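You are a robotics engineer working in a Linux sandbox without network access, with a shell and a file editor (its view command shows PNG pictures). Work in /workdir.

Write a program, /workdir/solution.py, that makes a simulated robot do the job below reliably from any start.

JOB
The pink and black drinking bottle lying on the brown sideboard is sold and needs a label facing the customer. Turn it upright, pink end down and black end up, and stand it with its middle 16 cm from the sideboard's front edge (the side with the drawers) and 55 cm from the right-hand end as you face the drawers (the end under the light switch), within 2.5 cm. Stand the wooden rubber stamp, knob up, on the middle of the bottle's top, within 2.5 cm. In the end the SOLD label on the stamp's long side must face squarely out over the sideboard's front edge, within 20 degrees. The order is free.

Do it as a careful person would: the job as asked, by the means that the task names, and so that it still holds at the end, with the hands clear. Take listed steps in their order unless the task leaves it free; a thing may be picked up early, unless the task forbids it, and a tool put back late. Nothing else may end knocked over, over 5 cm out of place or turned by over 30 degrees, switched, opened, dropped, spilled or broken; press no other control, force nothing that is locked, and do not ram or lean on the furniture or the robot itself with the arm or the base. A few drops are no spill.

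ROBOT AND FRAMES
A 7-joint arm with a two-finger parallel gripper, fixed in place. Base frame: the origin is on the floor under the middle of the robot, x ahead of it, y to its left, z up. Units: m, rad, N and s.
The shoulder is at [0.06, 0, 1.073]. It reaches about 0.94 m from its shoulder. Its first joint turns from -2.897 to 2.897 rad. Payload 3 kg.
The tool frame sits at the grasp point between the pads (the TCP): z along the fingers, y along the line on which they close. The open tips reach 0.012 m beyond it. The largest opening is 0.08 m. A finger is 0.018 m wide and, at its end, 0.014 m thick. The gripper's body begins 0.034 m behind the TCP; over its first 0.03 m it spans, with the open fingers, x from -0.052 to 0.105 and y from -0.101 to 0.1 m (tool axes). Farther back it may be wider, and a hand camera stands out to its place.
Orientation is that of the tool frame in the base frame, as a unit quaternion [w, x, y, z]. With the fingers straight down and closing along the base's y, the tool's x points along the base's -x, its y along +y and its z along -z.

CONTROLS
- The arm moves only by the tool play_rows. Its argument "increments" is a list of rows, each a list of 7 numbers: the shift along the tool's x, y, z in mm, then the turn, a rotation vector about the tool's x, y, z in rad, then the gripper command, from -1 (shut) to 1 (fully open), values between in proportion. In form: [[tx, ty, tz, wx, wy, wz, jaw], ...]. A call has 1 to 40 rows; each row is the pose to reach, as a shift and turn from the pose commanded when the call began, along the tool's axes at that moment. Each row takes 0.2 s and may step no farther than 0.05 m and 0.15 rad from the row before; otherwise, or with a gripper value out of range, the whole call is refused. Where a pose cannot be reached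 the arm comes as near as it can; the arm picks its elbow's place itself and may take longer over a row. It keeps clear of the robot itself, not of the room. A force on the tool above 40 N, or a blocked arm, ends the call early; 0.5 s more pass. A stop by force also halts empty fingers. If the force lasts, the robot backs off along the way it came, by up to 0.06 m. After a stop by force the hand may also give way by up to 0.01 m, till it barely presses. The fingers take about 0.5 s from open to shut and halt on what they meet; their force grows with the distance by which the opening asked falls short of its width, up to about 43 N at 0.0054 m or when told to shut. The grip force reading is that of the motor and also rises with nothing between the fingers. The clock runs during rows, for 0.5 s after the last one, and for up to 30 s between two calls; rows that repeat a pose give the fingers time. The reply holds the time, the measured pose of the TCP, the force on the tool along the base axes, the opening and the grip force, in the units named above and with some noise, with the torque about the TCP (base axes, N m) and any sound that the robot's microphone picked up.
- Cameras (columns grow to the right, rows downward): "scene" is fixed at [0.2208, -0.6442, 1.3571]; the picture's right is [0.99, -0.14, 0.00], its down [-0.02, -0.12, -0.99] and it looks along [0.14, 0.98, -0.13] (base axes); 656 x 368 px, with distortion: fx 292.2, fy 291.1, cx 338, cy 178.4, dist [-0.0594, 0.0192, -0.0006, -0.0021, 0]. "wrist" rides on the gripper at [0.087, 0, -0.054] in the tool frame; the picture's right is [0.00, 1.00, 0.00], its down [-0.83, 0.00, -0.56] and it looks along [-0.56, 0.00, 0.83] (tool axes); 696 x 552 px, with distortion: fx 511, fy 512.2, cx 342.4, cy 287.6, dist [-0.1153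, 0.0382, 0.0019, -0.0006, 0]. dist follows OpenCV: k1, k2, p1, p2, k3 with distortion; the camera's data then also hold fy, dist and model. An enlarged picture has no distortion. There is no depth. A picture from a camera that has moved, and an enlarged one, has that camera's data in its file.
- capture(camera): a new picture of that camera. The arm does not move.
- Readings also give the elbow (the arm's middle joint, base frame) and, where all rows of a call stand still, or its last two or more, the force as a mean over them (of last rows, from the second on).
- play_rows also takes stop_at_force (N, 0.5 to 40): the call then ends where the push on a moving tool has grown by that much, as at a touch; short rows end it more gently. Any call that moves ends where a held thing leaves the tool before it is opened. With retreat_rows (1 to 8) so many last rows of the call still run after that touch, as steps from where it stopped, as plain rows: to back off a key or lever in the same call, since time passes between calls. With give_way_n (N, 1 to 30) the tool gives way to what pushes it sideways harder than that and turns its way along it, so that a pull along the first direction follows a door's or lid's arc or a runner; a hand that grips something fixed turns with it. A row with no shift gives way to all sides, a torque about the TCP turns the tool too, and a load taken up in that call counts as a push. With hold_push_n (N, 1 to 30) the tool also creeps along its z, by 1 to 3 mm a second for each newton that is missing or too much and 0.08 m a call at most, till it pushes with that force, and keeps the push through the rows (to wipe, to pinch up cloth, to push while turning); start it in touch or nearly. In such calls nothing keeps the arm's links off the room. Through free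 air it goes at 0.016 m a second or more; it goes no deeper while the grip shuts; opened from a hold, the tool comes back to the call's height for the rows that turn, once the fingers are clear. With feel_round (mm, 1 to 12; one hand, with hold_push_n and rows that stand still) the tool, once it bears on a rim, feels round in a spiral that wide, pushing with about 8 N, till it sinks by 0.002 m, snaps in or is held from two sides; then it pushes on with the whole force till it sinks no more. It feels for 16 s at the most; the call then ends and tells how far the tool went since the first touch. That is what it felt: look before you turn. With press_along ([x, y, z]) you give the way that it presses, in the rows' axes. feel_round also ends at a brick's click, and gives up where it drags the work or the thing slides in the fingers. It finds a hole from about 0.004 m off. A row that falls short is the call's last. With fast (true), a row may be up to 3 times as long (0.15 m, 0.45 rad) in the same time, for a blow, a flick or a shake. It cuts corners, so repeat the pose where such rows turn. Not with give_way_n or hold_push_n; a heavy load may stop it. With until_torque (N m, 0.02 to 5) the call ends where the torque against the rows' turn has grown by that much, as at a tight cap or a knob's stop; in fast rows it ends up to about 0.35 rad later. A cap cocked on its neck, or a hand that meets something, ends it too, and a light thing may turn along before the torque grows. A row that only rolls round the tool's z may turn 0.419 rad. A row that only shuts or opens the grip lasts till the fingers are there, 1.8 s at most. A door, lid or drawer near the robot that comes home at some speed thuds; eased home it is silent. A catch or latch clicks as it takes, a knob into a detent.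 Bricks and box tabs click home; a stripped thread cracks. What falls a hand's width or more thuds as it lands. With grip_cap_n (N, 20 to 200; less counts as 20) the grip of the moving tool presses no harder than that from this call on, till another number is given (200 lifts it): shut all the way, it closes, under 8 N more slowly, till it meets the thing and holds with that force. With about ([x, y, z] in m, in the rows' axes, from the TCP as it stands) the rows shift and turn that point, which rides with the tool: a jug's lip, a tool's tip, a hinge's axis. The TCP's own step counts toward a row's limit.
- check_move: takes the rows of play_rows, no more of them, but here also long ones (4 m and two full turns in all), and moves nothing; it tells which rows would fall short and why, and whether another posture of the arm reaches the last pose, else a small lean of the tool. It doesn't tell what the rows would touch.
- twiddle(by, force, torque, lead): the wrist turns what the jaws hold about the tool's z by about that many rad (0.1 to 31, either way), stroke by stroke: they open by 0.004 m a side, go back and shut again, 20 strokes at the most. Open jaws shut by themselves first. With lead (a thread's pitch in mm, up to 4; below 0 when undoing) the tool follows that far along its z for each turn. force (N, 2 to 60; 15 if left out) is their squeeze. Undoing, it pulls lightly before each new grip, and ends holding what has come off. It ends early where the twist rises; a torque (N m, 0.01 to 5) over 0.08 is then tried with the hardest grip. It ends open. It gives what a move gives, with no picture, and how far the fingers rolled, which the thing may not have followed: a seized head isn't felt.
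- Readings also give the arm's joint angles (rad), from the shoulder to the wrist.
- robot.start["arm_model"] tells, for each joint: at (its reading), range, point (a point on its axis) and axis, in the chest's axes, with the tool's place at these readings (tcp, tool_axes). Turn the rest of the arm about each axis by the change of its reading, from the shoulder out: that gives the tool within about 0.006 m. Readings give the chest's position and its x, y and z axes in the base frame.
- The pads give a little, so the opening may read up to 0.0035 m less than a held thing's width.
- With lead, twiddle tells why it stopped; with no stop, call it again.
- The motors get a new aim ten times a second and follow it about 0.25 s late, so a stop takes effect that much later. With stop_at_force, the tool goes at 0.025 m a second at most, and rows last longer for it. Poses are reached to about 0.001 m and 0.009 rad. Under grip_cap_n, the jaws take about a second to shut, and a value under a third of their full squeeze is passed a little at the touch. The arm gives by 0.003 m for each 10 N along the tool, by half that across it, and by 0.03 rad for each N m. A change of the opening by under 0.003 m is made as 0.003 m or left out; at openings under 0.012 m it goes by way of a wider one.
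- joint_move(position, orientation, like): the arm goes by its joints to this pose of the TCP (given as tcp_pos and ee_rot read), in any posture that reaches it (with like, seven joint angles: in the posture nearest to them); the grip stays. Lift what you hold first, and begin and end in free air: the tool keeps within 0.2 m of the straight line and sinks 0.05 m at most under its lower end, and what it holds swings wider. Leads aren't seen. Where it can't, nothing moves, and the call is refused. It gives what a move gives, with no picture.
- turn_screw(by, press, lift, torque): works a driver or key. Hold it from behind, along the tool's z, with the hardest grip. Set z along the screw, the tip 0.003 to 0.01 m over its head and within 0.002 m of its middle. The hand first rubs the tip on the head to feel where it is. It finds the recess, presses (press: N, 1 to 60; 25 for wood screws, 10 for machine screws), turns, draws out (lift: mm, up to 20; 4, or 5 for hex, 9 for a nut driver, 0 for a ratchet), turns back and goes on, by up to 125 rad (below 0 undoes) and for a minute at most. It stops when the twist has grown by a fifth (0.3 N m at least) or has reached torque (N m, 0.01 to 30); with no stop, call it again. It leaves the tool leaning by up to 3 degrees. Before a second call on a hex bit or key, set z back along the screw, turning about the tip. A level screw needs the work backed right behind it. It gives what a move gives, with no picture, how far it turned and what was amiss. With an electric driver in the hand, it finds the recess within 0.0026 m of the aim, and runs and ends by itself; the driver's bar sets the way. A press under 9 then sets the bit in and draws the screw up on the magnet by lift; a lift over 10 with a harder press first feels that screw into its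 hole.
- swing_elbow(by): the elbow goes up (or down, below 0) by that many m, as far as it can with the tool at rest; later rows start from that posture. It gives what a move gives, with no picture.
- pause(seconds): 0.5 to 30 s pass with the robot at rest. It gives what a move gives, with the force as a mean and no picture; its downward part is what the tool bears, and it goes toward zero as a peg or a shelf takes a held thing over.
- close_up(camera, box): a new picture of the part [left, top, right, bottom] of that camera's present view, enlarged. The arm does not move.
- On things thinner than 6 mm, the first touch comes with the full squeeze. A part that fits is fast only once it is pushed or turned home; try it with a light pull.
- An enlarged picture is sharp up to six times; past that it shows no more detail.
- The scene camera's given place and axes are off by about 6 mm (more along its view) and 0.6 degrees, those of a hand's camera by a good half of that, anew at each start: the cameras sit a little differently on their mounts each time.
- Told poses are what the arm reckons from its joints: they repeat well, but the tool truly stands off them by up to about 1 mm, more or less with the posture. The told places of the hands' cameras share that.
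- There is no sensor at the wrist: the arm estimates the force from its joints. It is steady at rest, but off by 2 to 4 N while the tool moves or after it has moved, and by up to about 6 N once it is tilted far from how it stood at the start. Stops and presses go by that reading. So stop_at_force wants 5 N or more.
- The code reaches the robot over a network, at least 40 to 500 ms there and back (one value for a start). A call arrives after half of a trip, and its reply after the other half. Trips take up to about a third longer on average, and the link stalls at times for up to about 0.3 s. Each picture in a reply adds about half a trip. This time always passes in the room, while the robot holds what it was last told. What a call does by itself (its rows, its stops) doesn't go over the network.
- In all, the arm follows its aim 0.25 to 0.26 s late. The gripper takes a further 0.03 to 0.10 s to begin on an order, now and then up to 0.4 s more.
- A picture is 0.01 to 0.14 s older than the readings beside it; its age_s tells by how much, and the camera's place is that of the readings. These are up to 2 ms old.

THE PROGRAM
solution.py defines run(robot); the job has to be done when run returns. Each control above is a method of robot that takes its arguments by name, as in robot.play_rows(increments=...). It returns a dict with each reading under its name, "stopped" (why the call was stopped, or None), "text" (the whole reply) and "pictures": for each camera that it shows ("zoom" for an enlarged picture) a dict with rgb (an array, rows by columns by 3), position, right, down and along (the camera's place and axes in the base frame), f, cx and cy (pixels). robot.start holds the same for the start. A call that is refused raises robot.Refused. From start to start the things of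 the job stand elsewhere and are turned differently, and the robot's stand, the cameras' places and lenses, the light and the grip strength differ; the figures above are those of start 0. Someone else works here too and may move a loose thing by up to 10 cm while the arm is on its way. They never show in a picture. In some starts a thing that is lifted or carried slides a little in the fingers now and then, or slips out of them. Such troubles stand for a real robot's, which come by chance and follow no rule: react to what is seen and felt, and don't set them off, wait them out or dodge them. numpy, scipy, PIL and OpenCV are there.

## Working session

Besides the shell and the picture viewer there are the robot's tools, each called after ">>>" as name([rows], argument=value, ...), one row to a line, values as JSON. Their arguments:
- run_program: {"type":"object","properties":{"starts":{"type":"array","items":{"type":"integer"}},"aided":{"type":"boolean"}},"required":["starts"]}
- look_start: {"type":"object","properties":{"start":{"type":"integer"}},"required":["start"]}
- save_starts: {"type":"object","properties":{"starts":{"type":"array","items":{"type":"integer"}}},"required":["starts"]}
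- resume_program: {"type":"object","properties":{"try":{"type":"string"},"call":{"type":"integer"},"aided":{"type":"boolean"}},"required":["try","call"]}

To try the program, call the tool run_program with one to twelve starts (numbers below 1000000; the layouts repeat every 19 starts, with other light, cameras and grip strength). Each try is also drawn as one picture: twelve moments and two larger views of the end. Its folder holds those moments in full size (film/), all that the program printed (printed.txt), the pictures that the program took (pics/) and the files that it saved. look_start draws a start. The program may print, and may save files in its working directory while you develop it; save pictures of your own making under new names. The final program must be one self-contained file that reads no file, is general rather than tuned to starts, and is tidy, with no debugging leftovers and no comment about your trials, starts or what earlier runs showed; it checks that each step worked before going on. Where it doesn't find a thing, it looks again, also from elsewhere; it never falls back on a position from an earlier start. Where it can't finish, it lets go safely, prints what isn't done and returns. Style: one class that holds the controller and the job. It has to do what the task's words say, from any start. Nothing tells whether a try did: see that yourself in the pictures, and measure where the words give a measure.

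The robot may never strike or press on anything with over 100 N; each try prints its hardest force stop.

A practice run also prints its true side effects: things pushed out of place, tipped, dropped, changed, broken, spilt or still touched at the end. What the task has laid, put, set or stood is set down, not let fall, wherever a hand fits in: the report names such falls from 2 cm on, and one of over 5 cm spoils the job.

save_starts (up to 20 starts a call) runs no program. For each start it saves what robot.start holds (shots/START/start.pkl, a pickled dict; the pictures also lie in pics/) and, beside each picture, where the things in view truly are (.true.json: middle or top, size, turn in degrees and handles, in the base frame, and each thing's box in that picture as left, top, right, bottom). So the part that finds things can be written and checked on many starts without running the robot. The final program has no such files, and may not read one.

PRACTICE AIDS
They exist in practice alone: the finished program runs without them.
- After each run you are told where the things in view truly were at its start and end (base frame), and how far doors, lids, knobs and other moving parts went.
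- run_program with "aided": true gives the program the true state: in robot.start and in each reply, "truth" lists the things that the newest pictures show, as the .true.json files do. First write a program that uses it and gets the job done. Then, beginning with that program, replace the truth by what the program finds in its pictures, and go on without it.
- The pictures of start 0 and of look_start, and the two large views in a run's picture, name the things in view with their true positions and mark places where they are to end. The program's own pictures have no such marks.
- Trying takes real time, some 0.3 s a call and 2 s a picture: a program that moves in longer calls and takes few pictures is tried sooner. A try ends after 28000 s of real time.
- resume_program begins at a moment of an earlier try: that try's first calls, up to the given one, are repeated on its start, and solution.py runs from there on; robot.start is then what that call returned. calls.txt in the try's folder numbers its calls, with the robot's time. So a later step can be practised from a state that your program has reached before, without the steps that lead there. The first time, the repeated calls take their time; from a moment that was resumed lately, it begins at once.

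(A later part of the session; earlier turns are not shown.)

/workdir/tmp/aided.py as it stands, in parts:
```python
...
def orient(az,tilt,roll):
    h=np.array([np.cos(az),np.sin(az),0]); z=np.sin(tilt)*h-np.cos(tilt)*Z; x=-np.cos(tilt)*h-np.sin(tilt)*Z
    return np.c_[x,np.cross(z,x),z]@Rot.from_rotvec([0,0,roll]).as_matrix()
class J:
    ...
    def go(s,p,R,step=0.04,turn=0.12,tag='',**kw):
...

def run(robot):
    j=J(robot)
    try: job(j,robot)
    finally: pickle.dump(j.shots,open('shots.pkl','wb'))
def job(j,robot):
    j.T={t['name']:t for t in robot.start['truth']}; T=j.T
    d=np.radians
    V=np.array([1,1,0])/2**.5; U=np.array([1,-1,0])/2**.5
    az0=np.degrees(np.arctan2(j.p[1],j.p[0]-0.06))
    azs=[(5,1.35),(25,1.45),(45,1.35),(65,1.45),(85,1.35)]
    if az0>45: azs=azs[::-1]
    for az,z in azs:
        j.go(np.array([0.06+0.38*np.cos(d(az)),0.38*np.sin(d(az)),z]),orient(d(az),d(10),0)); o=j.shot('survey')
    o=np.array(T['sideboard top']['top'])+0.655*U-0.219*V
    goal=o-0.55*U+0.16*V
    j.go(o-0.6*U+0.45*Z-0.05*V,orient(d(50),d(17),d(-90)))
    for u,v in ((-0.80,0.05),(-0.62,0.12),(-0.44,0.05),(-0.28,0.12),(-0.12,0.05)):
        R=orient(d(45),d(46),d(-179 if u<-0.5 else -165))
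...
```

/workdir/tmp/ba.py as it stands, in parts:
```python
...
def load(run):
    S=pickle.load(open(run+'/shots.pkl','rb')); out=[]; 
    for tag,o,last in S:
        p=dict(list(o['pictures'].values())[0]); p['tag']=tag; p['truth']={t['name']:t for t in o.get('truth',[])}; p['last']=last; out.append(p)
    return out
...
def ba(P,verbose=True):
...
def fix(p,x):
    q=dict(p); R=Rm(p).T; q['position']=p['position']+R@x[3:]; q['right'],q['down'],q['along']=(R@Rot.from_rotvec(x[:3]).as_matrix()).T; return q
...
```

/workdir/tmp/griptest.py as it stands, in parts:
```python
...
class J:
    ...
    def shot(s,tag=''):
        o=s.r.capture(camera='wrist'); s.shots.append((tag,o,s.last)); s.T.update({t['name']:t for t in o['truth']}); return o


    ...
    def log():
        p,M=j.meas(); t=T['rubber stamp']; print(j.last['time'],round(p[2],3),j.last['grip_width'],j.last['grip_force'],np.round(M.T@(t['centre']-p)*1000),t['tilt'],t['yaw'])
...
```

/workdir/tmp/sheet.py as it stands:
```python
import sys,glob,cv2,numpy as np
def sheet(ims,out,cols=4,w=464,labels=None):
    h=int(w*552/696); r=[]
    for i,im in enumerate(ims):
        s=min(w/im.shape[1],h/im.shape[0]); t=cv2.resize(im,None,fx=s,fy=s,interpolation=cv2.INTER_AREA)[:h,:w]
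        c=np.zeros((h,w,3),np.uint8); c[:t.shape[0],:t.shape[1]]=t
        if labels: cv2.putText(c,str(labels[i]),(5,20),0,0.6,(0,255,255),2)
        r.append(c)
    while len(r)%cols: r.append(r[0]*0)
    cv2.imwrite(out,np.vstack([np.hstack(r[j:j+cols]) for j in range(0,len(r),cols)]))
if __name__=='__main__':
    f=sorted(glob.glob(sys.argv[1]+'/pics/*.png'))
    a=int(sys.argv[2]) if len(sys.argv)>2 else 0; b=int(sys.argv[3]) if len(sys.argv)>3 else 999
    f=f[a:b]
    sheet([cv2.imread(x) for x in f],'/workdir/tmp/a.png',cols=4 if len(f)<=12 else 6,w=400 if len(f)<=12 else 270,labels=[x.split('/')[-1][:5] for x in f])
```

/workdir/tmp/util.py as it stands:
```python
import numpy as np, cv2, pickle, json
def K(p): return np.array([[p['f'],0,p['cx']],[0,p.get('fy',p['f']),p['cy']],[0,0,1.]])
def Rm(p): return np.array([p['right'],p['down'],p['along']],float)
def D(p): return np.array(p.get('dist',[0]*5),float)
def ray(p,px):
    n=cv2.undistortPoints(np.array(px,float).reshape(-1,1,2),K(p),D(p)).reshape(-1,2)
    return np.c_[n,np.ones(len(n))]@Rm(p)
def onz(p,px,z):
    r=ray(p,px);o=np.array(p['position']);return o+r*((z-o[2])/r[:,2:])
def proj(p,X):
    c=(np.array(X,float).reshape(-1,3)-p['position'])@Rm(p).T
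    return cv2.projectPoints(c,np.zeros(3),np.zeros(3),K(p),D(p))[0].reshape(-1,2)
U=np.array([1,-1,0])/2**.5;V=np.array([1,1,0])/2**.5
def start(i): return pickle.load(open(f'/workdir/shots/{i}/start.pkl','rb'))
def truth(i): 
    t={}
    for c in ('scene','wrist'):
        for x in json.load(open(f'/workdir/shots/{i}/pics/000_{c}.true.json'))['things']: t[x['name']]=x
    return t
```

View /workdir/tmp/a.png

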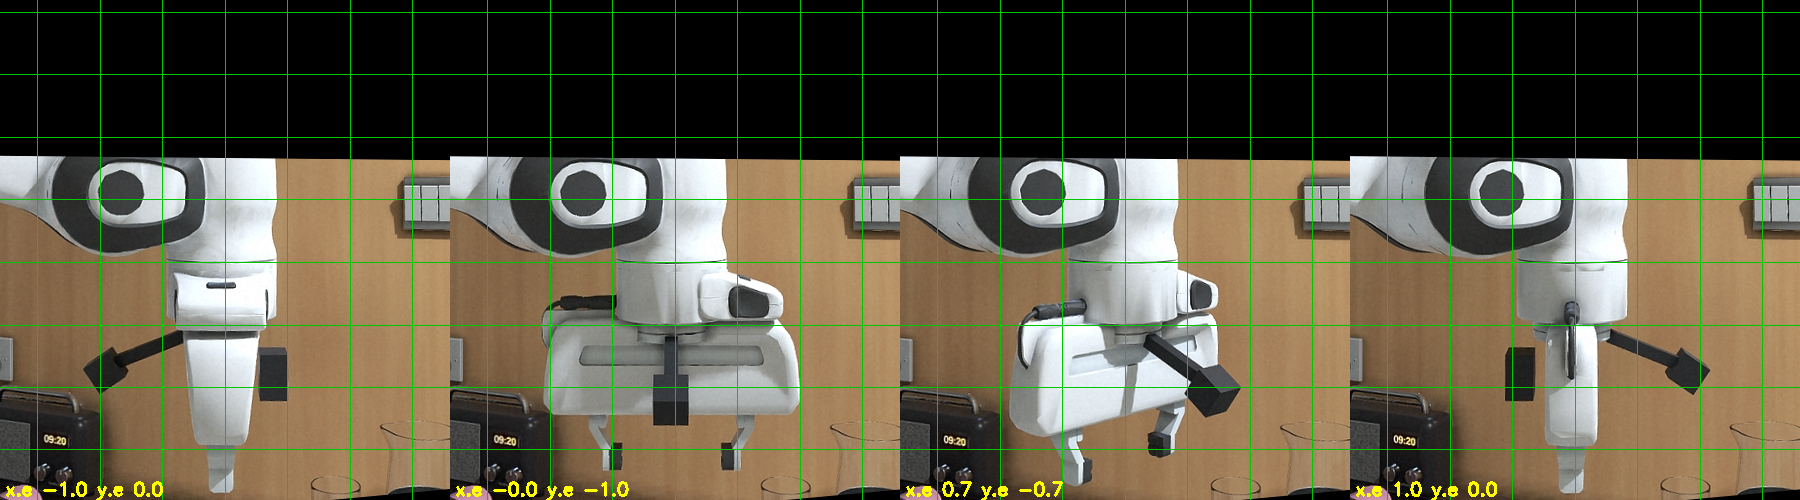

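```bash
cd /workdir && cat > tmp/cache.py <<'E'
import sys; sys.path.insert(0,'/workdir/tmp')
from ba import *
import os
def get(run):
    f=run+'/cal.pkl'
    if not os.path.exists(f):
        P=load(run); x,X=ba([p for p in P if p['tag'] in('survey','over')]); pickle.dump(x,open(f,'wb'))
    x=pickle.load(open(f,'rb')); P=[fix(p,x) for p in load(run)]
    T={}
    for p in P[::-1]: T.update(p['truth'])
    o=np.array(T['sideboard top']['top'])+0.655*U-0.219*V
    return P,o
RUNS=sorted(glob.glob('/workdir/runs/00[56]_*'))
E
cat > tmp/col.py <<'E'
from cache import *
cols={'pink':(255,0,255),'black':(90,90,90),'knob':(0,255,255),'block':(0,160,255),'label':(255,255,255),'top':(0,0,255),'floor':(255,200,0),'wall':(0,255,0)}
can=np.zeros((700,1400,3),np.uint8)
rng=np.random.default_rng(0)
for run in RUNS:
    P,o=get(run); refs=[]
    for p in P:
        if p['tag'] not in('survey','over','bottle','stamp','zoom','stood2','spre','pre'): continue
        im=cv2.GaussianBlur(p['rgb'].astype(np.float32),(0,0),1.2); L=np.log(im+2)
        def samp(X):
            X=np.array(X).reshape(-1,3); q=proj(p,X); c=(X-p['position'])@Rm(p).T
            ok=(q[:,0]>3)&(q[:,0]<690)&(q[:,1]>3)&(q[:,1]<410)&(np.hypot(c[:,0],c[:,1])<c[:,2]); q=q[ok].astype(int); return L[q[:,1],q[:,0]]
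        top=samp(o+rng.uniform(-1.2,0,(3000,1))*U+rng.uniform(0,.42,(3000,1))*V)
        if len(top)<8: continue
        ref=np.median(top,0); refs.append(ref)
        S={'top':samp(o+rng.uniform(-.66,-.45,(40,1))*U+rng.uniform(0.01,.42,(40,1))*V) if p['tag'] in('survey','over') else []}
        if p['tag']=='over': S['floor']=samp(o+rng.uniform(-1,0,(20,1))*U-0.02*V)
        if p['tag']=='survey': S['wall']=samp(o+rng.uniform(-.65,-.35,(10,1))*U+0.44*V+[0,0,.05])
        t=p['truth'].get('child flask')
        if t:
            c=np.array(t['centre']); ax=np.array([0,0,1.]) if t['tilt']<10 else -V; to=p['position']-c; to-=to@ax*ax; to/=np.linalg.norm(to); a=rng.uniform(-.9,.9,(15,1)); n=to*np.cos(a)+np.cross(ax,to)*np.sin(a)
            if p['tag'] not in('stamp','zoom','spre'): S['pink']=samp(c-0.03*ax+.036*n); S['black']=samp(c+0.035*ax+.036*n)
        t=p['truth'].get('rubber stamp')
        if t and p['tag'] in('stamp','zoom','spre'):
            c=np.array(t['centre']); y=np.radians(t['yaw']); e=np.array([np.cos(y),np.sin(y),0]); n=np.array([e[1],-e[0],0])
            S['knob']=samp(c+[0,0,.025]+rng.uniform(-.008,.008,(15,3))); S['block']=samp([c+[0,0,-.02]+e*s*k+n*m for s in(-1,1) for k in(.02,.026) for m in(-.008,0,.008)])
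            if (p['position']-c)@n>0.15: S['label']=samp([c+[0,0,-.028]+e*k+n*.015 for k in(-.018,-.014,.014,.018)])
        for k,v in S.items():
            for r,g,b in (v-ref if len(v) else []):
                cv2.circle(can,(int(350+500*(r-g)),int(450-500*(g-b))),1,cols[k],-1)
                cv2.circle(can,(int(1050+500*(r-g)),int(450-200*(r+g+b)/3)),1,cols[k],-1)
    refs=np.array(refs); print(run[-7:],'R/G %.2f±%.2f G/B %.2f±%.2f G %.0f-%.0f'%(np.mean(refs[:,0]-refs[:,1]),np.std(refs[:,0]-refs[:,1]),np.mean(refs[:,1]-refs[:,2]),np.std(refs[:,1]-refs[:,2]),np.exp(refs[:,1].min()),np.exp(refs[:,1].max())))
for x in range(0,1400,50): cv2.line(can,(x,0),(x,700),(40,40,40) if x%700!=350 else (0,120,0),1)
for y in range(0,700,50): cv2.line(can,(0,y),(1400,y),(40,40,40) if y!=450 else (0,120,0),1)
cv2.imwrite('/workdir/tmp/a.png',can)
E
cd tmp && python3 col.py
```

```text
2439 1340 994 med0 0.85 med 0.37 mrad/mm [ 0.7 -0.1 -3.3 -1.2 -1.7 -2.7] sd [1.4 0.4 0.4 0.3 1.2 1.8] z 0.8013 459
_start1 R/G 0.28±0.02 G/B 0.18±0.02 G 44-130
3654 2720 2363 med0 0.53 med 0.22 mrad/mm [-4.3 -0.9  2.   1.2  2.6 -3.1] sd [0.9 0.4 0.2 0.4 0.8 1.1] z 0.8007 1649
start14 R/G 0.25±0.04 G/B 0.14±0.03 G 54-135
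3522 2437 2065 med0 0.73 med 0.21 mrad/mm [ 3.4  1.3  1.8  1.6  0.  -1.5] sd [0.9 0.5 0.2 0.4 0.8 1.2] z 0.8012 1444
_start2 R/G 0.32±0.03 G/B 0.19±0.02 G 51-111
3257 2054 1601 med0 0.54 med 0.28 mrad/mm [ 4.5  2.1 -2.  -1.3  1.   0.5] sd [0.9 0.5 0.2 0.4 0.8 1.3] z 0.8028 937
_start9 R/G 0.30±0.02 G/B 0.22±0.05 G 59-97
4244 3297 2929 med0 1.08 med 0.19 mrad/mm [-2.2 -5.8  9.6  2.  -0.4  7. ] sd [0.8 0.4 0.2 0.3 0.5 0.4] z 0.7974 2304
start22 R/G 0.23±0.02 G/B 0.17±0.02 G 62-123
3446 2478 2129 med0 1.17 med 0.20 mrad/mm [-5.9 -7.2 -0.7 -1.2  0.9 -1.3] sd [0.9 0.5 0.2 0.4 0.7 0.5] z 0.7984 1417
start23 R/G 0.26±0.03 G/B 0.17±0.02 G 42-113
3299 2554 2040 med0 1.07 med 0.42 mrad/mm [-8.3  0.1  0.8  1.2  0.3  1.1] sd [1.1 0.6 0.3 0.4 0.8 0.5] z 0.7984 1433
start24 R/G 0.24±0.02 G/B 0.17±0.02 G 58-107
3535 2630 2272 med0 0.74 med 0.25 mrad/mm [ 5.1 -0.2 -1.7  5.   1.1  6. ] sd [0.9 0.5 0.2 0.4 0.7 0.5] z 0.7996 1578
start25 R/G 0.28±0.02 G/B 0.19±0.02 G 52-117
3514 2399 1874 med0 0.69 med 0.38 mrad/mm [ 4.7 -4.5  3.6  1.1 -1.3  2.9] sd [0.5 0.4 0.3 0.3 0.4 0.6] z 0.8025 1104
start26 R/G 0.29±0.04 G/B 0.21±0.06 G 56-90
3150 1927 1530 med0 1.06 med 0.27 mrad/mm [ 0.5 -2.3  7.5 -1.2 -4.8  8. ] sd [1.1 0.6 0.2 0.5 0.9 0.7] z 0.7997 816
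start27 R/G 0.27±0.02 G/B 0.19±0.02 G 52-109
2523 1529 1174 med0 0.58 med 0.31 mrad/mm [-0.1  0.2  2.  -0.   1.   3.7] sd [1.3 0.6 0.3 0.5 1.  0.7] z 0.8013 564
start29 R/G 0.26±0.03 G/B 0.16±0.03 G 51-124
3609 2701 2330 med0 0.52 med 0.23 mrad/mm [-0.5 -2.8 -0.6  0.6  0.7  1.6] sd [0.8 0.5 0.2 0.4 0.6 0.4] z 0.8008 1673
start30 R/G 0.28±0.02 G/B 0.18±0.02 G 47-94
```

View /workdir/tmp/a.png

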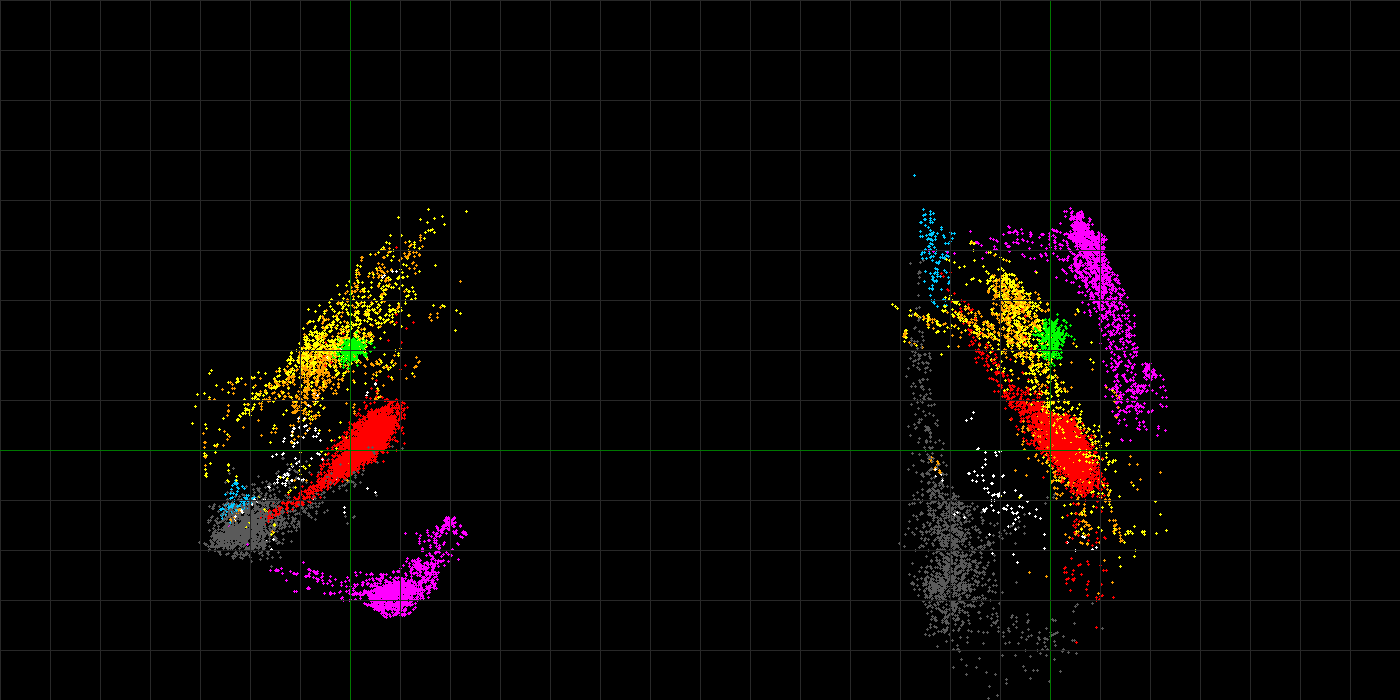

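```bash
cd /workdir
python3 - <<'E'
s=open('/workdir/solution.py').read()
s=s[:s.index('def run')]+'''
def run(robot):
    j=J(robot); d=np.radians
    j.go(np.array([0.45,0.0,1.25]),orient(0,0,0))
    for name,f in (('wrapped',lambda a:(a+np.pi)%(2*np.pi)-np.pi),('plain',lambda a:a)):
        for n in (35,5):
            rows=[[0,0,0,0,0,float(f(-3.5*k/n)),1] for k in range(1,n+1)]
            print(name,n,robot.check_move(increments=rows)['text'][:200])
    print(robot.check_move(increments=[[0,0,0,0,0,3.0,1],[-600,0,0,0,0,0,1]])['text'][:700])
    rows=[[0,0,0,0,0,float((-3.5*k/35+np.pi)%(2*np.pi)-np.pi),1] for k in range(1,36)]
    try: print(robot.play_rows(increments=rows)['joint angles']); print(robot.play_rows(increments=[[0,0,0,0,0,0.1*k,1] for k in range(1,36)])['joint angles'])
    except robot.Refused as e: print('refused',e)
    o=robot.play_rows(increments=[[0,0,-40*k,0,0,0,1] for k in range(1,12)]); print(o['tcp_pos'],o['stopped'],o['text'][-300:])
    o=robot.play_rows(increments=[[0,0,40*k,0,0,0,1] for k in range(1,6)]); print(o['tcp_pos'],o['stopped'])
    o=robot.play_rows(increments=[[0,0,0,0,0,0,0.375]]); print(o['grip_width'])
    print(robot.swing_elbow(by=0.2)['text'][-200:])
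'''
open('/workdir/solution.py','w').write(s)
E
```

```text
(no output)
```

>>> run_program(starts=[0], aided=true)

```text
start 0: the program ran to its end; ended at 27 s after 12 calls; force stops 0; side effects: none; picture: runs/011_start0/film.png
truly, at the start (base frame, m): child flask middle [0.35, 0.675, 0.836], turned 135.0 degrees; sideboard top top [0.457, 0.641, 0.8], turned -45.0 degrees; rubber stamp middle [0.734, 0.303, 0.839], turned -115.0 degrees; tall stick tin middle [0.792, 0.156, 0.895], turned 135.0 degrees
truly, at the end (base frame, m): child flask middle [0.35, 0.675, 0.836], turned 135.0 degrees; sideboard top top [0.457, 0.641, 0.8], turned -45.0 degrees; rubber stamp middle [0.734, 0.303, 0.839], turned -115.0 degrees
wrapped 35 every row is in reach
wrapped 5 every row is in reach
plain 35 every row is in reach
plain 5 every row is in reach
would fall short: row 2 (row 2: joint 1 at its end (1 is at the shoulder); short by 0.296 m and 1.466 rad; no clear posture reaches the last pose from here)
[0.787, -0.646, -0.548, 2.114, -0.321, 1.597, -3.173]
[0.01, -0.517, -0.005, 2.122, -0.003, 1.536, 0.01]
[0.4498, -0.0, 1.518] None 9, -0.0, 1.378]
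out of reach, approached as far as the arm can: row 7 (row 7: the arm is stretched; short by 0.012 m and 0.0 rad)
joints allow a turn about the tool's z of: [2.094, -3.665]
chest position: [0.0005, -0.0001, 1.073]
chest axes: [[1.0, 0.0, -0.0001], [0.0, 1.0, 0.0], [0.0001, 0.0, 1.0]]
[0.4498, 0.0004, 1.3179] None
0.055
5, 0.007]
elbow: [-0.008, -0.001, 1.3919]
out of reach, approached as far as the arm can: row 1
chest position: [0.0003, -0.0001, 1.073]
chest axes: [[1.0, 0.0, 0.0], [0.0, 1.0, 0.0], [0.0, 0.0, 1.0]]
```

Create /workdir/dev.py:
```python
"""Stand the pink and black bottle on the sideboard and set the SOLD stamp on top of it.

The hand camera measures the sideboard, maps what stands on it and fits shape models to the
bottle and the stamp. One pick-and-place routine moves either of them, and both are looked at
again after every move. Poses are 4 x 4 matrices in the base frame; units are m, rad and N.
"""
from itertools import combinations, product
from types import SimpleNamespace

import cv2
import numpy as np
from numpy.linalg import inv, norm
from scipy import ndimage
from scipy.optimize import least_squares, minimize
from scipy.spatial.transform import Rotation

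X, Y, Z = np.eye(3)
DEG = np.pi / 180


def frame(position=(0, 0, 0), turn=(0, 0, 0)):
    """The pose with this position and rotation vector."""
    pose = np.eye(4)
    pose[:3, :3] = cv2.Rodrigues(np.array(turn, float))[0]
    pose[:3, 3] = position
    return pose


def apply(pose, points):
    return np.asarray(points) @ pose[:3, :3].T + pose[:3, 3]


def turn_of(pose):
    return Rotation.from_matrix(pose[:3, :3]).as_rotvec()


def angle(a, b):
    return np.arctan2(norm(np.cross(a, b)), np.dot(a, b))


def bearing(vector):
    return np.arctan2(vector[1], vector[0])


def heading(azimuth):
    return np.array([np.cos(azimuth), np.sin(azimuth), 0.0])


def raised(pose, height):
    return frame(height * Z) @ pose


def backed(tool, distance):
    return tool @ frame(-distance * Z)


def lathe(*profile):
    """Rings of points round the z axis, from (height, radius) pairs."""
    return np.array([height * Z + radius * heading(azimuth)
                     for height, radius in profile for azimuth in np.arange(0, 360, 15) * DEG])


def corners(low, high):
    return np.array(list(product(*zip(low, high))), float)


# The job.
FROM_FRONT, FROM_RIGHT = 0.16, 0.55
PLACE_TOLERANCE, FACING_TOLERANCE, TILT_TOLERANCE = 0.016, 12 * DEG, 12 * DEG
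MOST_MOVES = 12

# The robot. A box is (low corner, high corner, radius by which it is rounded outward).
SHOULDER = np.array([0.06, 0.0, 1.073])
WRIST_BACK, WRIST_OFFSET, ARM_REACH = 0.21, 0.088, 0.715
TWIST_MIDDLE, TWIST_RANGE = 45 * DEG, 164 * DEG
FINGERS_DOWN = np.diag([-1.0, 1.0, -1.0, 1.0])
LENS, LENS_PITCH = np.array([0.087, 0.0, -0.054]), 34 * DEG
FULL_OPENING, PALM = 0.08, 0.034
HAND_BOXES = [
    ((-0.014, -0.094, -0.102), (0.014, 0.094, -0.044), 0.010),    # body
    ((-0.047, -0.020, -0.078), (-0.020, 0.020, -0.044), 0.005),   # block on the body's back
    ((0.030, -0.008, -0.088), (0.106, 0.008, -0.052), 0.007),     # camera and its stalk
    ((-0.020, -0.070, -0.150), (0.020, 0.020, -0.120), 0.025),    # last link
    ((-0.070, -0.070, -0.230), (0.070, 0.070, -0.215), 0.060),    # wrist, on whichever side
]
APPROACH, HOVER = 0.07, 0.03
TOUCH_FORCE = 7.0

# The things. z runs from the end that goes down; the stamp's label faces +y.
# parts: convex pieces with their colour, stacked along z.
# rests: turns from upright to each way of lying. holds: (height, angle to the axis, cost).
PINK, BLACK, WOOD, PAPER = 1, 2, 3, 4
BOTTLE = SimpleNamespace(
    name="bottle", colour=PINK, height=0.15, colour_height=0.04, label=None,
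    parts=[(PINK, lathe((0.0, 0.023), (0.008, 0.0325), (0.021, 0.0358), (0.075, 0.0358))),
           (BLACK, lathe((0.075, 0.034), (0.142, 0.0355), (0.15, 0.030)))],
    boxes=[((-0.016, -0.016, 0.020), (0.016, 0.016, 0.130), 0.020)],
    rests=[0 * X, 90 * DEG * X, 180 * DEG * X],
    holds=[(0.124, 45, 0.0), (0.124, 35, 0.3), (0.124, 55, 0.3), (0.124, 0, 0.0),
           (0.075, 90, 0.5), (0.033, 135, 1.0)],
    opening=0.08, held_width=(0.060, 0.076))
STAMP = SimpleNamespace(
    name="stamp", colour=WOOD, height=0.078, colour_height=0.035,
    label=corners((-0.025, 0.015, 0.0055), (0.025, 0.015, 0.0165)),
    parts=[(WOOD, corners((-0.0305, -0.015, 0.003), (0.0305, 0.015, 0.019))),
           (WOOD, lathe((0.019, 0.0088), (0.036, 0.0072))),
           (WOOD, lathe((0.036, 0.0072), (0.057, 0.0155), (0.069, 0.0152), (0.078, 0.007)))],
    boxes=[((-0.031, -0.016, 0.0), (0.031, 0.016, 0.020), 0.0),
           ((0.0, 0.0, 0.020), (0.0, 0.0, 0.063), 0.0155)],
    rests=[0 * X, 90 * DEG * X, -90 * DEG * X, 104 * DEG * Y, -104 * DEG * Y],
    holds=[(0.052, 0, 0.0), (0.052, 10, 0.15), (0.052, 20, 0.4), (0.052, 30, 0.8),
           (0.052, 45, 1.2), (0.052, 60, 1.4), (0.054, 90, 1.6), (0.058, 110, 2.5)],
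    opening=0.056, held_width=(0.010, 0.036))


class BottleJob:
    """Drives the arm, finds the things and does the job."""

    def __init__(self, robot):
        self.robot = robot
        self.reading = robot.start
        self.opening = FULL_OPENING
        self.mount = np.eye(4)            # the hand camera's true pose in its told one
        self.brown = (0.27, -0.02, 4.1)   # the top's redness, yellowness and lightness
        self.board = None                 # front right corner of the top; x right, y to the back
        self.depth = None                 # of the top, from its front edge to the wall
        self.clutter = np.zeros((0, 3))   # points on whatever else stands on the top
        self.where = {}                   # each thing's pose, by name
        self.held = None                  # (thing, the tool's pose in its frame)
        self.taken_from = None            # the pose at which the held thing stood

    # ------------------------------------------------------------------ the job

    def run(self):
        try:
            self.survey()
            self.work()
        except (RuntimeError, self.robot.Refused) as trouble:
            self.let_go()
            print(f"Not done: {'; '.join(self.faults()) or 'the last check'} ({trouble}).")
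        self.withdraw()

    def work(self):
        for _ in range(MOST_MOVES):
            if not self.bottle_stands():
                self.stand_bottle()
            elif not self.stamp_stands():
                self.set_stamp()
            else:
                return
            self.inspect(BOTTLE)
            self.inspect(STAMP)
        if self.faults():
            raise RuntimeError("too many attempts")

    def goal(self):
        return self.board @ frame((-FROM_RIGHT, FROM_FRONT, 0))

    def facing_front(self, position):
        """The upright stamp's pose at this position, with its label to the front edge."""
        return frame(position, (bearing(self.board[:3, 0]) + np.pi) * Z)

    def upright(self, thing):
        return angle(self.where[thing.name][:3, 2], Z) < TILT_TOLERANCE

    def bottle_top(self):
        return self.middle(BOTTLE) + BOTTLE.height / 2 * Z

    def bottle_stands(self):
        return (self.upright(BOTTLE)
                and norm((self.middle(BOTTLE) - self.goal()[:3, 3])[:2]) < PLACE_TOLERANCE)

    def stamp_stands(self):
        pose = self.where[STAMP.name]
        return (self.upright(BOTTLE) and self.upright(STAMP)
                and norm(pose[:3, 3] - self.bottle_top()) < PLACE_TOLERANCE
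                and angle(pose[:3, 1], -self.board[:3, 1]) < FACING_TOLERANCE)

    def faults(self):
        faults = []
        if BOTTLE.name not in self.where or not self.bottle_stands():
            faults.append("the bottle does not stand at its place")
        if len(self.where) < 2 or not self.stamp_stands():
            faults.append("the stamp does not stand on the bottle with its label to the front")
        return faults

    def stand_bottle(self):
        """One move toward having the bottle upright at its place."""
        stamp = self.outline(STAMP)
        in_the_way = norm((stamp - self.goal()[:3, 3])[:, :2], axis=1).min() < 0.05
        on_top = self.upright(BOTTLE) and norm(stamp - self.bottle_top(), axis=1).min() < 0.04
        if in_the_way or on_top:
            self.rearrange(STAMP)
            return
        targets = [(self.goal() @ frame(turn=yaw * DEG * Z), 0.0) for yaw in range(0, 360, 15)]
        if not self.transfer(BOTTLE, targets):
            self.rearrange(BOTTLE)

    def set_stamp(self):
        """One move toward having the stamp on the bottle."""
        targets = [(self.facing_front(self.bottle_top()), 0.0)]
        if not (self.upright(STAMP) and self.transfer(STAMP, targets)):
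            self.rearrange(STAMP)

    def rearrange(self, thing):
        """Put a thing on a free spot, turned so that it is easier to take from there."""
        standing, lying = [], []
        for spot, yaw in product(self.free_spots(thing), np.arange(-180, 180, 20) * DEG):
            standing.append((self.facing_front(spot) @ frame(turn=yaw * Z), 0.3 * abs(yaw)))
            if not self.upright(thing) or thing is BOTTLE:
                pose = self.laid_down(thing, spot, bearing(SHOULDER - spot) + yaw)
                lying.append((pose, 1.5 * abs(yaw)))
        if not (self.transfer(thing, standing) or self.transfer(thing, lying)):
            raise RuntimeError(f"there is no safe way to move the {thing.name}")

    def laid_down(self, thing, spot, azimuth):
        """The thing lying on a spot, on the side it lies on now, its top end toward azimuth."""
        pose = self.where[thing.name].copy()
        if abs(pose[2, 2]) > 0.7:
            pose = frame(turn=thing.rests[1])
        pose = frame(turn=(azimuth - bearing(pose[:3, 2])) * Z) @ pose
        pose[:3, 3] = spot - thing.height / 2 * pose[:3, 2]
        return self.settled(thing, pose, spot[2])

    def free_spots(self, thing):
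        """A few places on the top with room around them, near the thing and the robot."""
        others = np.vstack([self.obstacles(thing), self.goal()[:3, 3]])
        spots = apply(self.goal(), list(product(np.arange(-0.3, 0.31, 0.05), (-0.03, 0.03), [0])))
        costs = [norm(spot - self.middle(thing))
                 + 10 * max(0.0, 0.16 - norm((others - spot)[:, :2], axis=1).min())
                 for spot in spots]
        return spots[np.argsort(costs)[:2]]

    # ------------------------------------------------------------------ picking and placing

    def transfer(self, thing, targets):
        """Try to move a thing to one of the (pose, cost) targets; False if no plan exists."""
        plan = self.plan(thing, targets)
        if plan is None:
            return False
        if self.pick(thing, plan):
            self.carry(thing, plan)
        return True

    def pick(self, thing, plan):
        self.set_opening(thing.opening)
        if not self.move(plan.approach):
            return False
        if not self.still_there(thing):
            return False
        tool = self.where[thing.name] @ plan.grasp
        self.move([backed(tool, APPROACH)])
        self.move([tool], touch=TOUCH_FORCE + 1)
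        if norm(self.tool()[:3, 3] - tool[:3, 3]) < 0.005 and self.still_there(thing):
            self.set_opening(0.0)
            self.held, self.taken_from = (thing, plan.grasp), self.where[thing.name]
            if self.holding():
                return True
        self.release(thing)
        return False

    def carry(self, thing, plan):
        arrived = self.move(plan.carry, pace=0.6)
        if not self.holding():
            self.release(thing)
            return
        if not (arrived and self.set_down(plan.target)):
            self.let_go()

    def set_down(self, target):
        """Square the held thing up over its target, lower it till it touches and release it."""
        thing = self.held[0]
        picture = self.capture()
        self.measure_hold(picture)
        if target[2, 3] > self.board[2, 3] + BOTTLE.height / 2:
            if not self.still_there(BOTTLE, picture):
                return False
        tool = target @ self.held[1]
        if self.crowding(tool, thing) == np.inf or not self.move([raised(tool, HOVER)], pace=0.4):
            return False
        self.move([raised(tool, 0.012)], touch=TOUCH_FORCE)
        for force in (TOUCH_FORCE, TOUCH_FORCE + 3):
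            free = self.move([raised(tool, -0.015)], touch=force, pace=0.5)
            if free or not self.holding() or self.tool()[2, 3] < tool[2, 3] + 0.008:
                break
        if free and self.holding():
            return False
        self.where[thing.name] = target
        self.release(thing)
        return True

    def holding(self):
        low, high = self.held[0].held_width
        return low < self.reading["grip_width"] < high

    def release(self, thing):
        self.held = None
        self.set_opening(thing.opening)
        self.move([backed(self.tool(), 0.04)], touch=TOUCH_FORCE + 3)
        away = backed(self.tool(), APPROACH - 0.04)
        self.move([away if self.reachable([away]) else raised(self.tool(), 0.02)])

    def let_go(self):
        """Set whatever is held down where it was taken from, and open the hand."""
        if self.held is None:
            return
        thing, grasp = self.held
        if self.holding():
            self.move([raised(self.tool(), HOVER)], pace=0.6)
            home = self.taken_from @ grasp
            path = self.route(self.tool(), raised(home, HOVER), self.obstacles(thing), self.held)
            self.move(path or [], pace=0.6)
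            drop = self.tool()[2, 3] - self.board[2, 3]
            self.move([raised(self.tool(), -drop)], touch=TOUCH_FORCE)
        self.release(thing)

    def withdraw(self):
        """Take the hand away from the things, toward the robot."""
        if self.board is not None:
            self.travel(self.lookout(bearing(self.goal()[:3, 3] - SHOULDER), 0.2))

    # ------------------------------------------------------------------ planning

    def plan(self, thing, targets):
        """The cheapest grasp and target that are clear of everything and within reach."""
        pose, options = self.where[thing.name], []
        for grasp, cost in self.grasps(thing):
            cost += self.strain(raised(pose @ grasp, HOVER))
            if cost < np.inf:
                cost += self.crowding(pose @ grasp, thing)
            if cost < np.inf:
                options += [(cost + extra + self.strain(raised(target @ grasp, 2 * HOVER)),
                             grasp, target) for target, extra in targets]
        options = sorted((o for o in options if o[0] < np.inf), key=lambda o: o[0])[:400]
        options = [(cost + self.crowding(target @ grasp, thing), grasp, target)
                   for cost, grasp, target in options]
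        for _, grasp, target in sorted((o for o in options if o[0] < np.inf),
                                       key=lambda o: o[0])[:30]:
            pick, place = pose @ grasp, target @ grasp
            approach = self.route(self.tool(), backed(pick, APPROACH), self.obstacles())
            carry = approach and self.route(raised(pick, HOVER), raised(place, HOVER),
                                            self.obstacles(thing), (thing, grasp))
            if not carry:
                continue
            carry = [raised(pick, HOVER)] + carry
            if self.reachable(approach + [pick] + carry + [place, backed(place, APPROACH)]):
                return SimpleNamespace(grasp=grasp, target=target, approach=approach, carry=carry)
        return None

    def grasps(self, thing):
        """(The tool's pose in the thing's frame, cost), as deep as the palm and the top allow."""
        pose = self.where[thing.name]
        surface = np.vstack([points for _, points in thing.parts])
        up = pose[2, :3]
        lying = abs(up[2]) < 0.7
        spins = (bearing(-up) + np.array([0, -15, 15]) * DEG if lying
                 else np.arange(0, 360, 15) * DEG)
        for (height, slant, cost), spin, roll in product(thing.holds, spins, (0, np.pi)):
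            grasp = self.hand_pose(height * Z, spin, slant * DEG, roll)
            tool = pose @ grasp
            if tool[2, 2] > -0.5 or (slant == 0 and roll):
                continue
            points = apply(inv(grasp), surface)
            palm_room = PALM + points[np.abs(points[:, 0]) < 0.024, 2].min(initial=0.0)
            tips = apply(tool, self.finger_corners(thing.opening))
            top_room = (tips[:, 2].min() - self.board[2, 3] - 0.003) / -tool[2, 2]
            depth = min(0.005, palm_room, top_room)
            if depth > -0.008:
                yield grasp @ frame(depth * Z), cost + 4 * abs(tool[2, 1])

    def strain(self, tool):
        """A cost that grows toward the ends of the arm's reach and of its last joint's travel."""
        wrist = tool[:3, 3] - WRIST_BACK * tool[:3, 2] - SHOULDER
        along = wrist @ tool[:3, 2]
        reach = np.hypot(along, np.sqrt(wrist @ wrist - along ** 2) - WRIST_OFFSET)
        twist = abs(self.coordinates(tool)[5] - bearing(tool[:3, 3] - SHOULDER) - TWIST_MIDDLE)
        if reach > ARM_REACH or twist > TWIST_RANGE:
            return np.inf
        return (2 * max(0.0, 1 - (ARM_REACH - reach) / 0.06) ** 2
                + 2 * max(0.0, 1 - (TWIST_RANGE - twist) / 0.7) ** 2 + 0.1 * twist)

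    def crowding(self, tool, thing):
        """A cost for the hand's nearness to its surroundings when it has this thing."""
        points = self.obstacles(thing)
        hand = np.minimum(self.gaps(tool, HAND_BOXES, points),
                          self.gaps(backed(tool, APPROACH / 2), HAND_BOXES, points))
        fingers = self.gaps(tool, self.finger_boxes(thing.opening), points, top=False)
        gaps = np.r_[hand, fingers]
        return np.inf if gaps.min() < 0.002 else 3 * np.sum(np.clip(1 - gaps / 0.035, 0, 1) ** 2)

    def gaps(self, pose, boxes, points, top=True):
        """Each box's distance from the nearest of the points, the wall and the sideboard's top."""
        local = apply(inv(pose), points[norm(points - pose[:3, 3], axis=1) < 0.33])
        on_board = inv(self.board) @ pose
        gaps = []
        for low, high, radius in boxes:
            outside = np.maximum(np.maximum(low - local, local - high), 0)
            box = apply(on_board, corners(low, high))
            gaps.append(min(np.sqrt(np.einsum("ij,ij->i", outside, outside).min(initial=1.0)),
                            self.depth - box[:, 1].max(),
                            box[:, 2].min() if top else 1.0) - radius)
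        return np.array(gaps)

    def route(self, start, end, points, load=None):
        """The lowest clear way between two tool poses, as waypoints; None if there is none."""
        def room(tool):
            gap = self.gaps(tool, HAND_BOXES + self.finger_boxes(FULL_OPENING), points).min()
            if load:
                gap = min(gap, self.gaps(tool @ inv(load[1]), load[0].boxes, points).min())
            return gap

        def allowed(tool):
            near_ends = [gap - 0.003 + 0.1 * norm(tool[:3, 3] - pose[:3, 3]) for pose, gap in ends]
            return room(tool) >= min(0.025, *near_ends)

        ends = [(start, room(start)), (end, room(end))]
        paths = [[end]]
        for height in max(start[2, 3], end[2, 3]) + np.array([0, 0.03, 0.06, 0.1, 0.15, 0.22]):
            paths.append([raised(start, height - start[2, 3]), raised(end, height - end[2, 3]), end])
        for path in paths:
            if all(allowed(tool) for tool in self.steps(start, path, 0.02, 0.15)):
                return path
        return None

    def obstacles(self, without=None):
        return np.vstack([self.clutter] + [self.outline(thing) for thing in (BOTTLE, STAMP)
                                           if thing is not without and thing.name in self.where])

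    def outline(self, thing):
        """Points that cover a thing where it now is."""
        points = []
        for _, part in thing.parts:
            middle = part[:, 2].mean()
            points += [part] + [part * (1, 1, share) + (1 - share) * middle * Z
                                for share in (0.2, 0.6)]
        return apply(self.where[thing.name], np.vstack(points))

    def middle(self, thing):
        return apply(self.where[thing.name], thing.height / 2 * Z)

    @staticmethod
    def settled(thing, pose, level):
        """The pose moved up or down till the thing rests on a level."""
        base = [0 * Z] + [points for _, points in thing.parts]
        return raised(pose, level - apply(pose, np.vstack(base))[:, 2].min())

    @staticmethod
    def finger_boxes(opening):
        boxes = []
        for side in (-1, 1):
            tip = sorted((side * opening / 2, side * (opening / 2 + 0.014)))
            root = sorted((side * opening / 2, side * (opening / 2 + 0.028)))
            boxes += [((-0.009, tip[0], -0.008), (0.009, tip[1], 0.012), 0.0),
                      ((-0.011, root[0], -PALM), (0.011, root[1], -0.008), 0.0)]
        return boxes

    def finger_corners(self, opening):
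        return np.vstack([corners(low, high) for low, high, _ in self.finger_boxes(opening)])

    # ------------------------------------------------------------------ moving

    def tool(self):
        w, x, y, z = self.reading["ee_rot"]
        return frame(self.reading["tcp_pos"], Rotation.from_quat([x, y, z, w]).as_rotvec())

    @staticmethod
    def hand_pose(position, azimuth, tilt, roll=0.0):
        """Fingers tilted from straight down toward an azimuth; unrolled, the camera is below."""
        return (frame(position, azimuth * Z) @ frame(turn=-tilt * Y) @ frame(turn=roll * Z)
                @ FINGERS_DOWN)

    def camera_pose(self, lens, azimuth, pitch, roll=0.0):
        """The tool's pose that has the camera at lens, pitched from straight down to azimuth."""
        tilt = pitch + (LENS_PITCH if roll else -LENS_PITCH)
        return self.hand_pose(lens, azimuth, tilt, roll) @ frame(-LENS)

    def lookout(self, azimuth, height):
        """A pose close to the robot and above its shoulder, looking outward and down."""
        return self.hand_pose(SHOULDER + 0.38 * heading(azimuth) + height * Z, azimuth, 10 * DEG)

    @staticmethod
    def coordinates(tool):
        """Position, lean and twist. The twist is unwound to lie within the last joint's travel."""
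        x, y, z = tool[:3, 2]
        lean = np.array([y, -x, 0.0]) / np.sinc(np.arccos(np.clip(-z, -1, 1)) / np.pi)
        twist = bearing(-frame(turn=-lean)[:3, :3] @ tool[:3, 0])
        lowest = bearing(tool[:3, 3] - SHOULDER) + TWIST_MIDDLE - np.pi
        return np.r_[tool[:3, 3], lean[:2], lowest + (twist - lowest) % (2 * np.pi)]

    def steps(self, start, path, shift, turn, ease=0.0):
        """Poses along a path, no farther apart than about shift and turn; ease softens its legs."""
        poses, a = [], self.coordinates(start)
        for b in map(self.coordinates, path):
            size = max(norm((b - a)[:3]) / shift, (norm((b - a)[3:5]) + abs(b - a)[5]) / turn)
            count = max(1, int(np.ceil(size * (1 + ease))))
            for share in np.arange(1, count + 1) / count:
                c = a + (b - a) * (share - ease * np.sin(2 * np.pi * share) / (2 * np.pi))
                poses.append(frame(c[:3], (c[3], c[4], 0)) @ frame(turn=c[5] * Z) @ FINGERS_DOWN)
            a = b
        return poses

    def rows(self, poses):
        jaw = 2 * self.opening / FULL_OPENING - 1
        relative = [inv(self.tool()) @ pose for pose in poses]
        return [np.r_[1000 * pose[:3, 3], turn_of(pose), jaw].tolist() for pose in relative]

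    def reachable(self, path):
        for coarseness in (1, 2, 4, 8):
            poses = self.steps(self.tool(), path, 0.08 * coarseness, 0.3 * coarseness)
            if len(poses) <= 40:
                break
        try:
            return "every row is in reach" in self.robot.check_move(increments=self.rows(poses))["text"]
        except self.robot.Refused:
            return False

    def move(self, path, touch=None, pace=1.0):
        """Follow a path, slowly and only up to a touch if that is given. True if it got there."""
        if touch:
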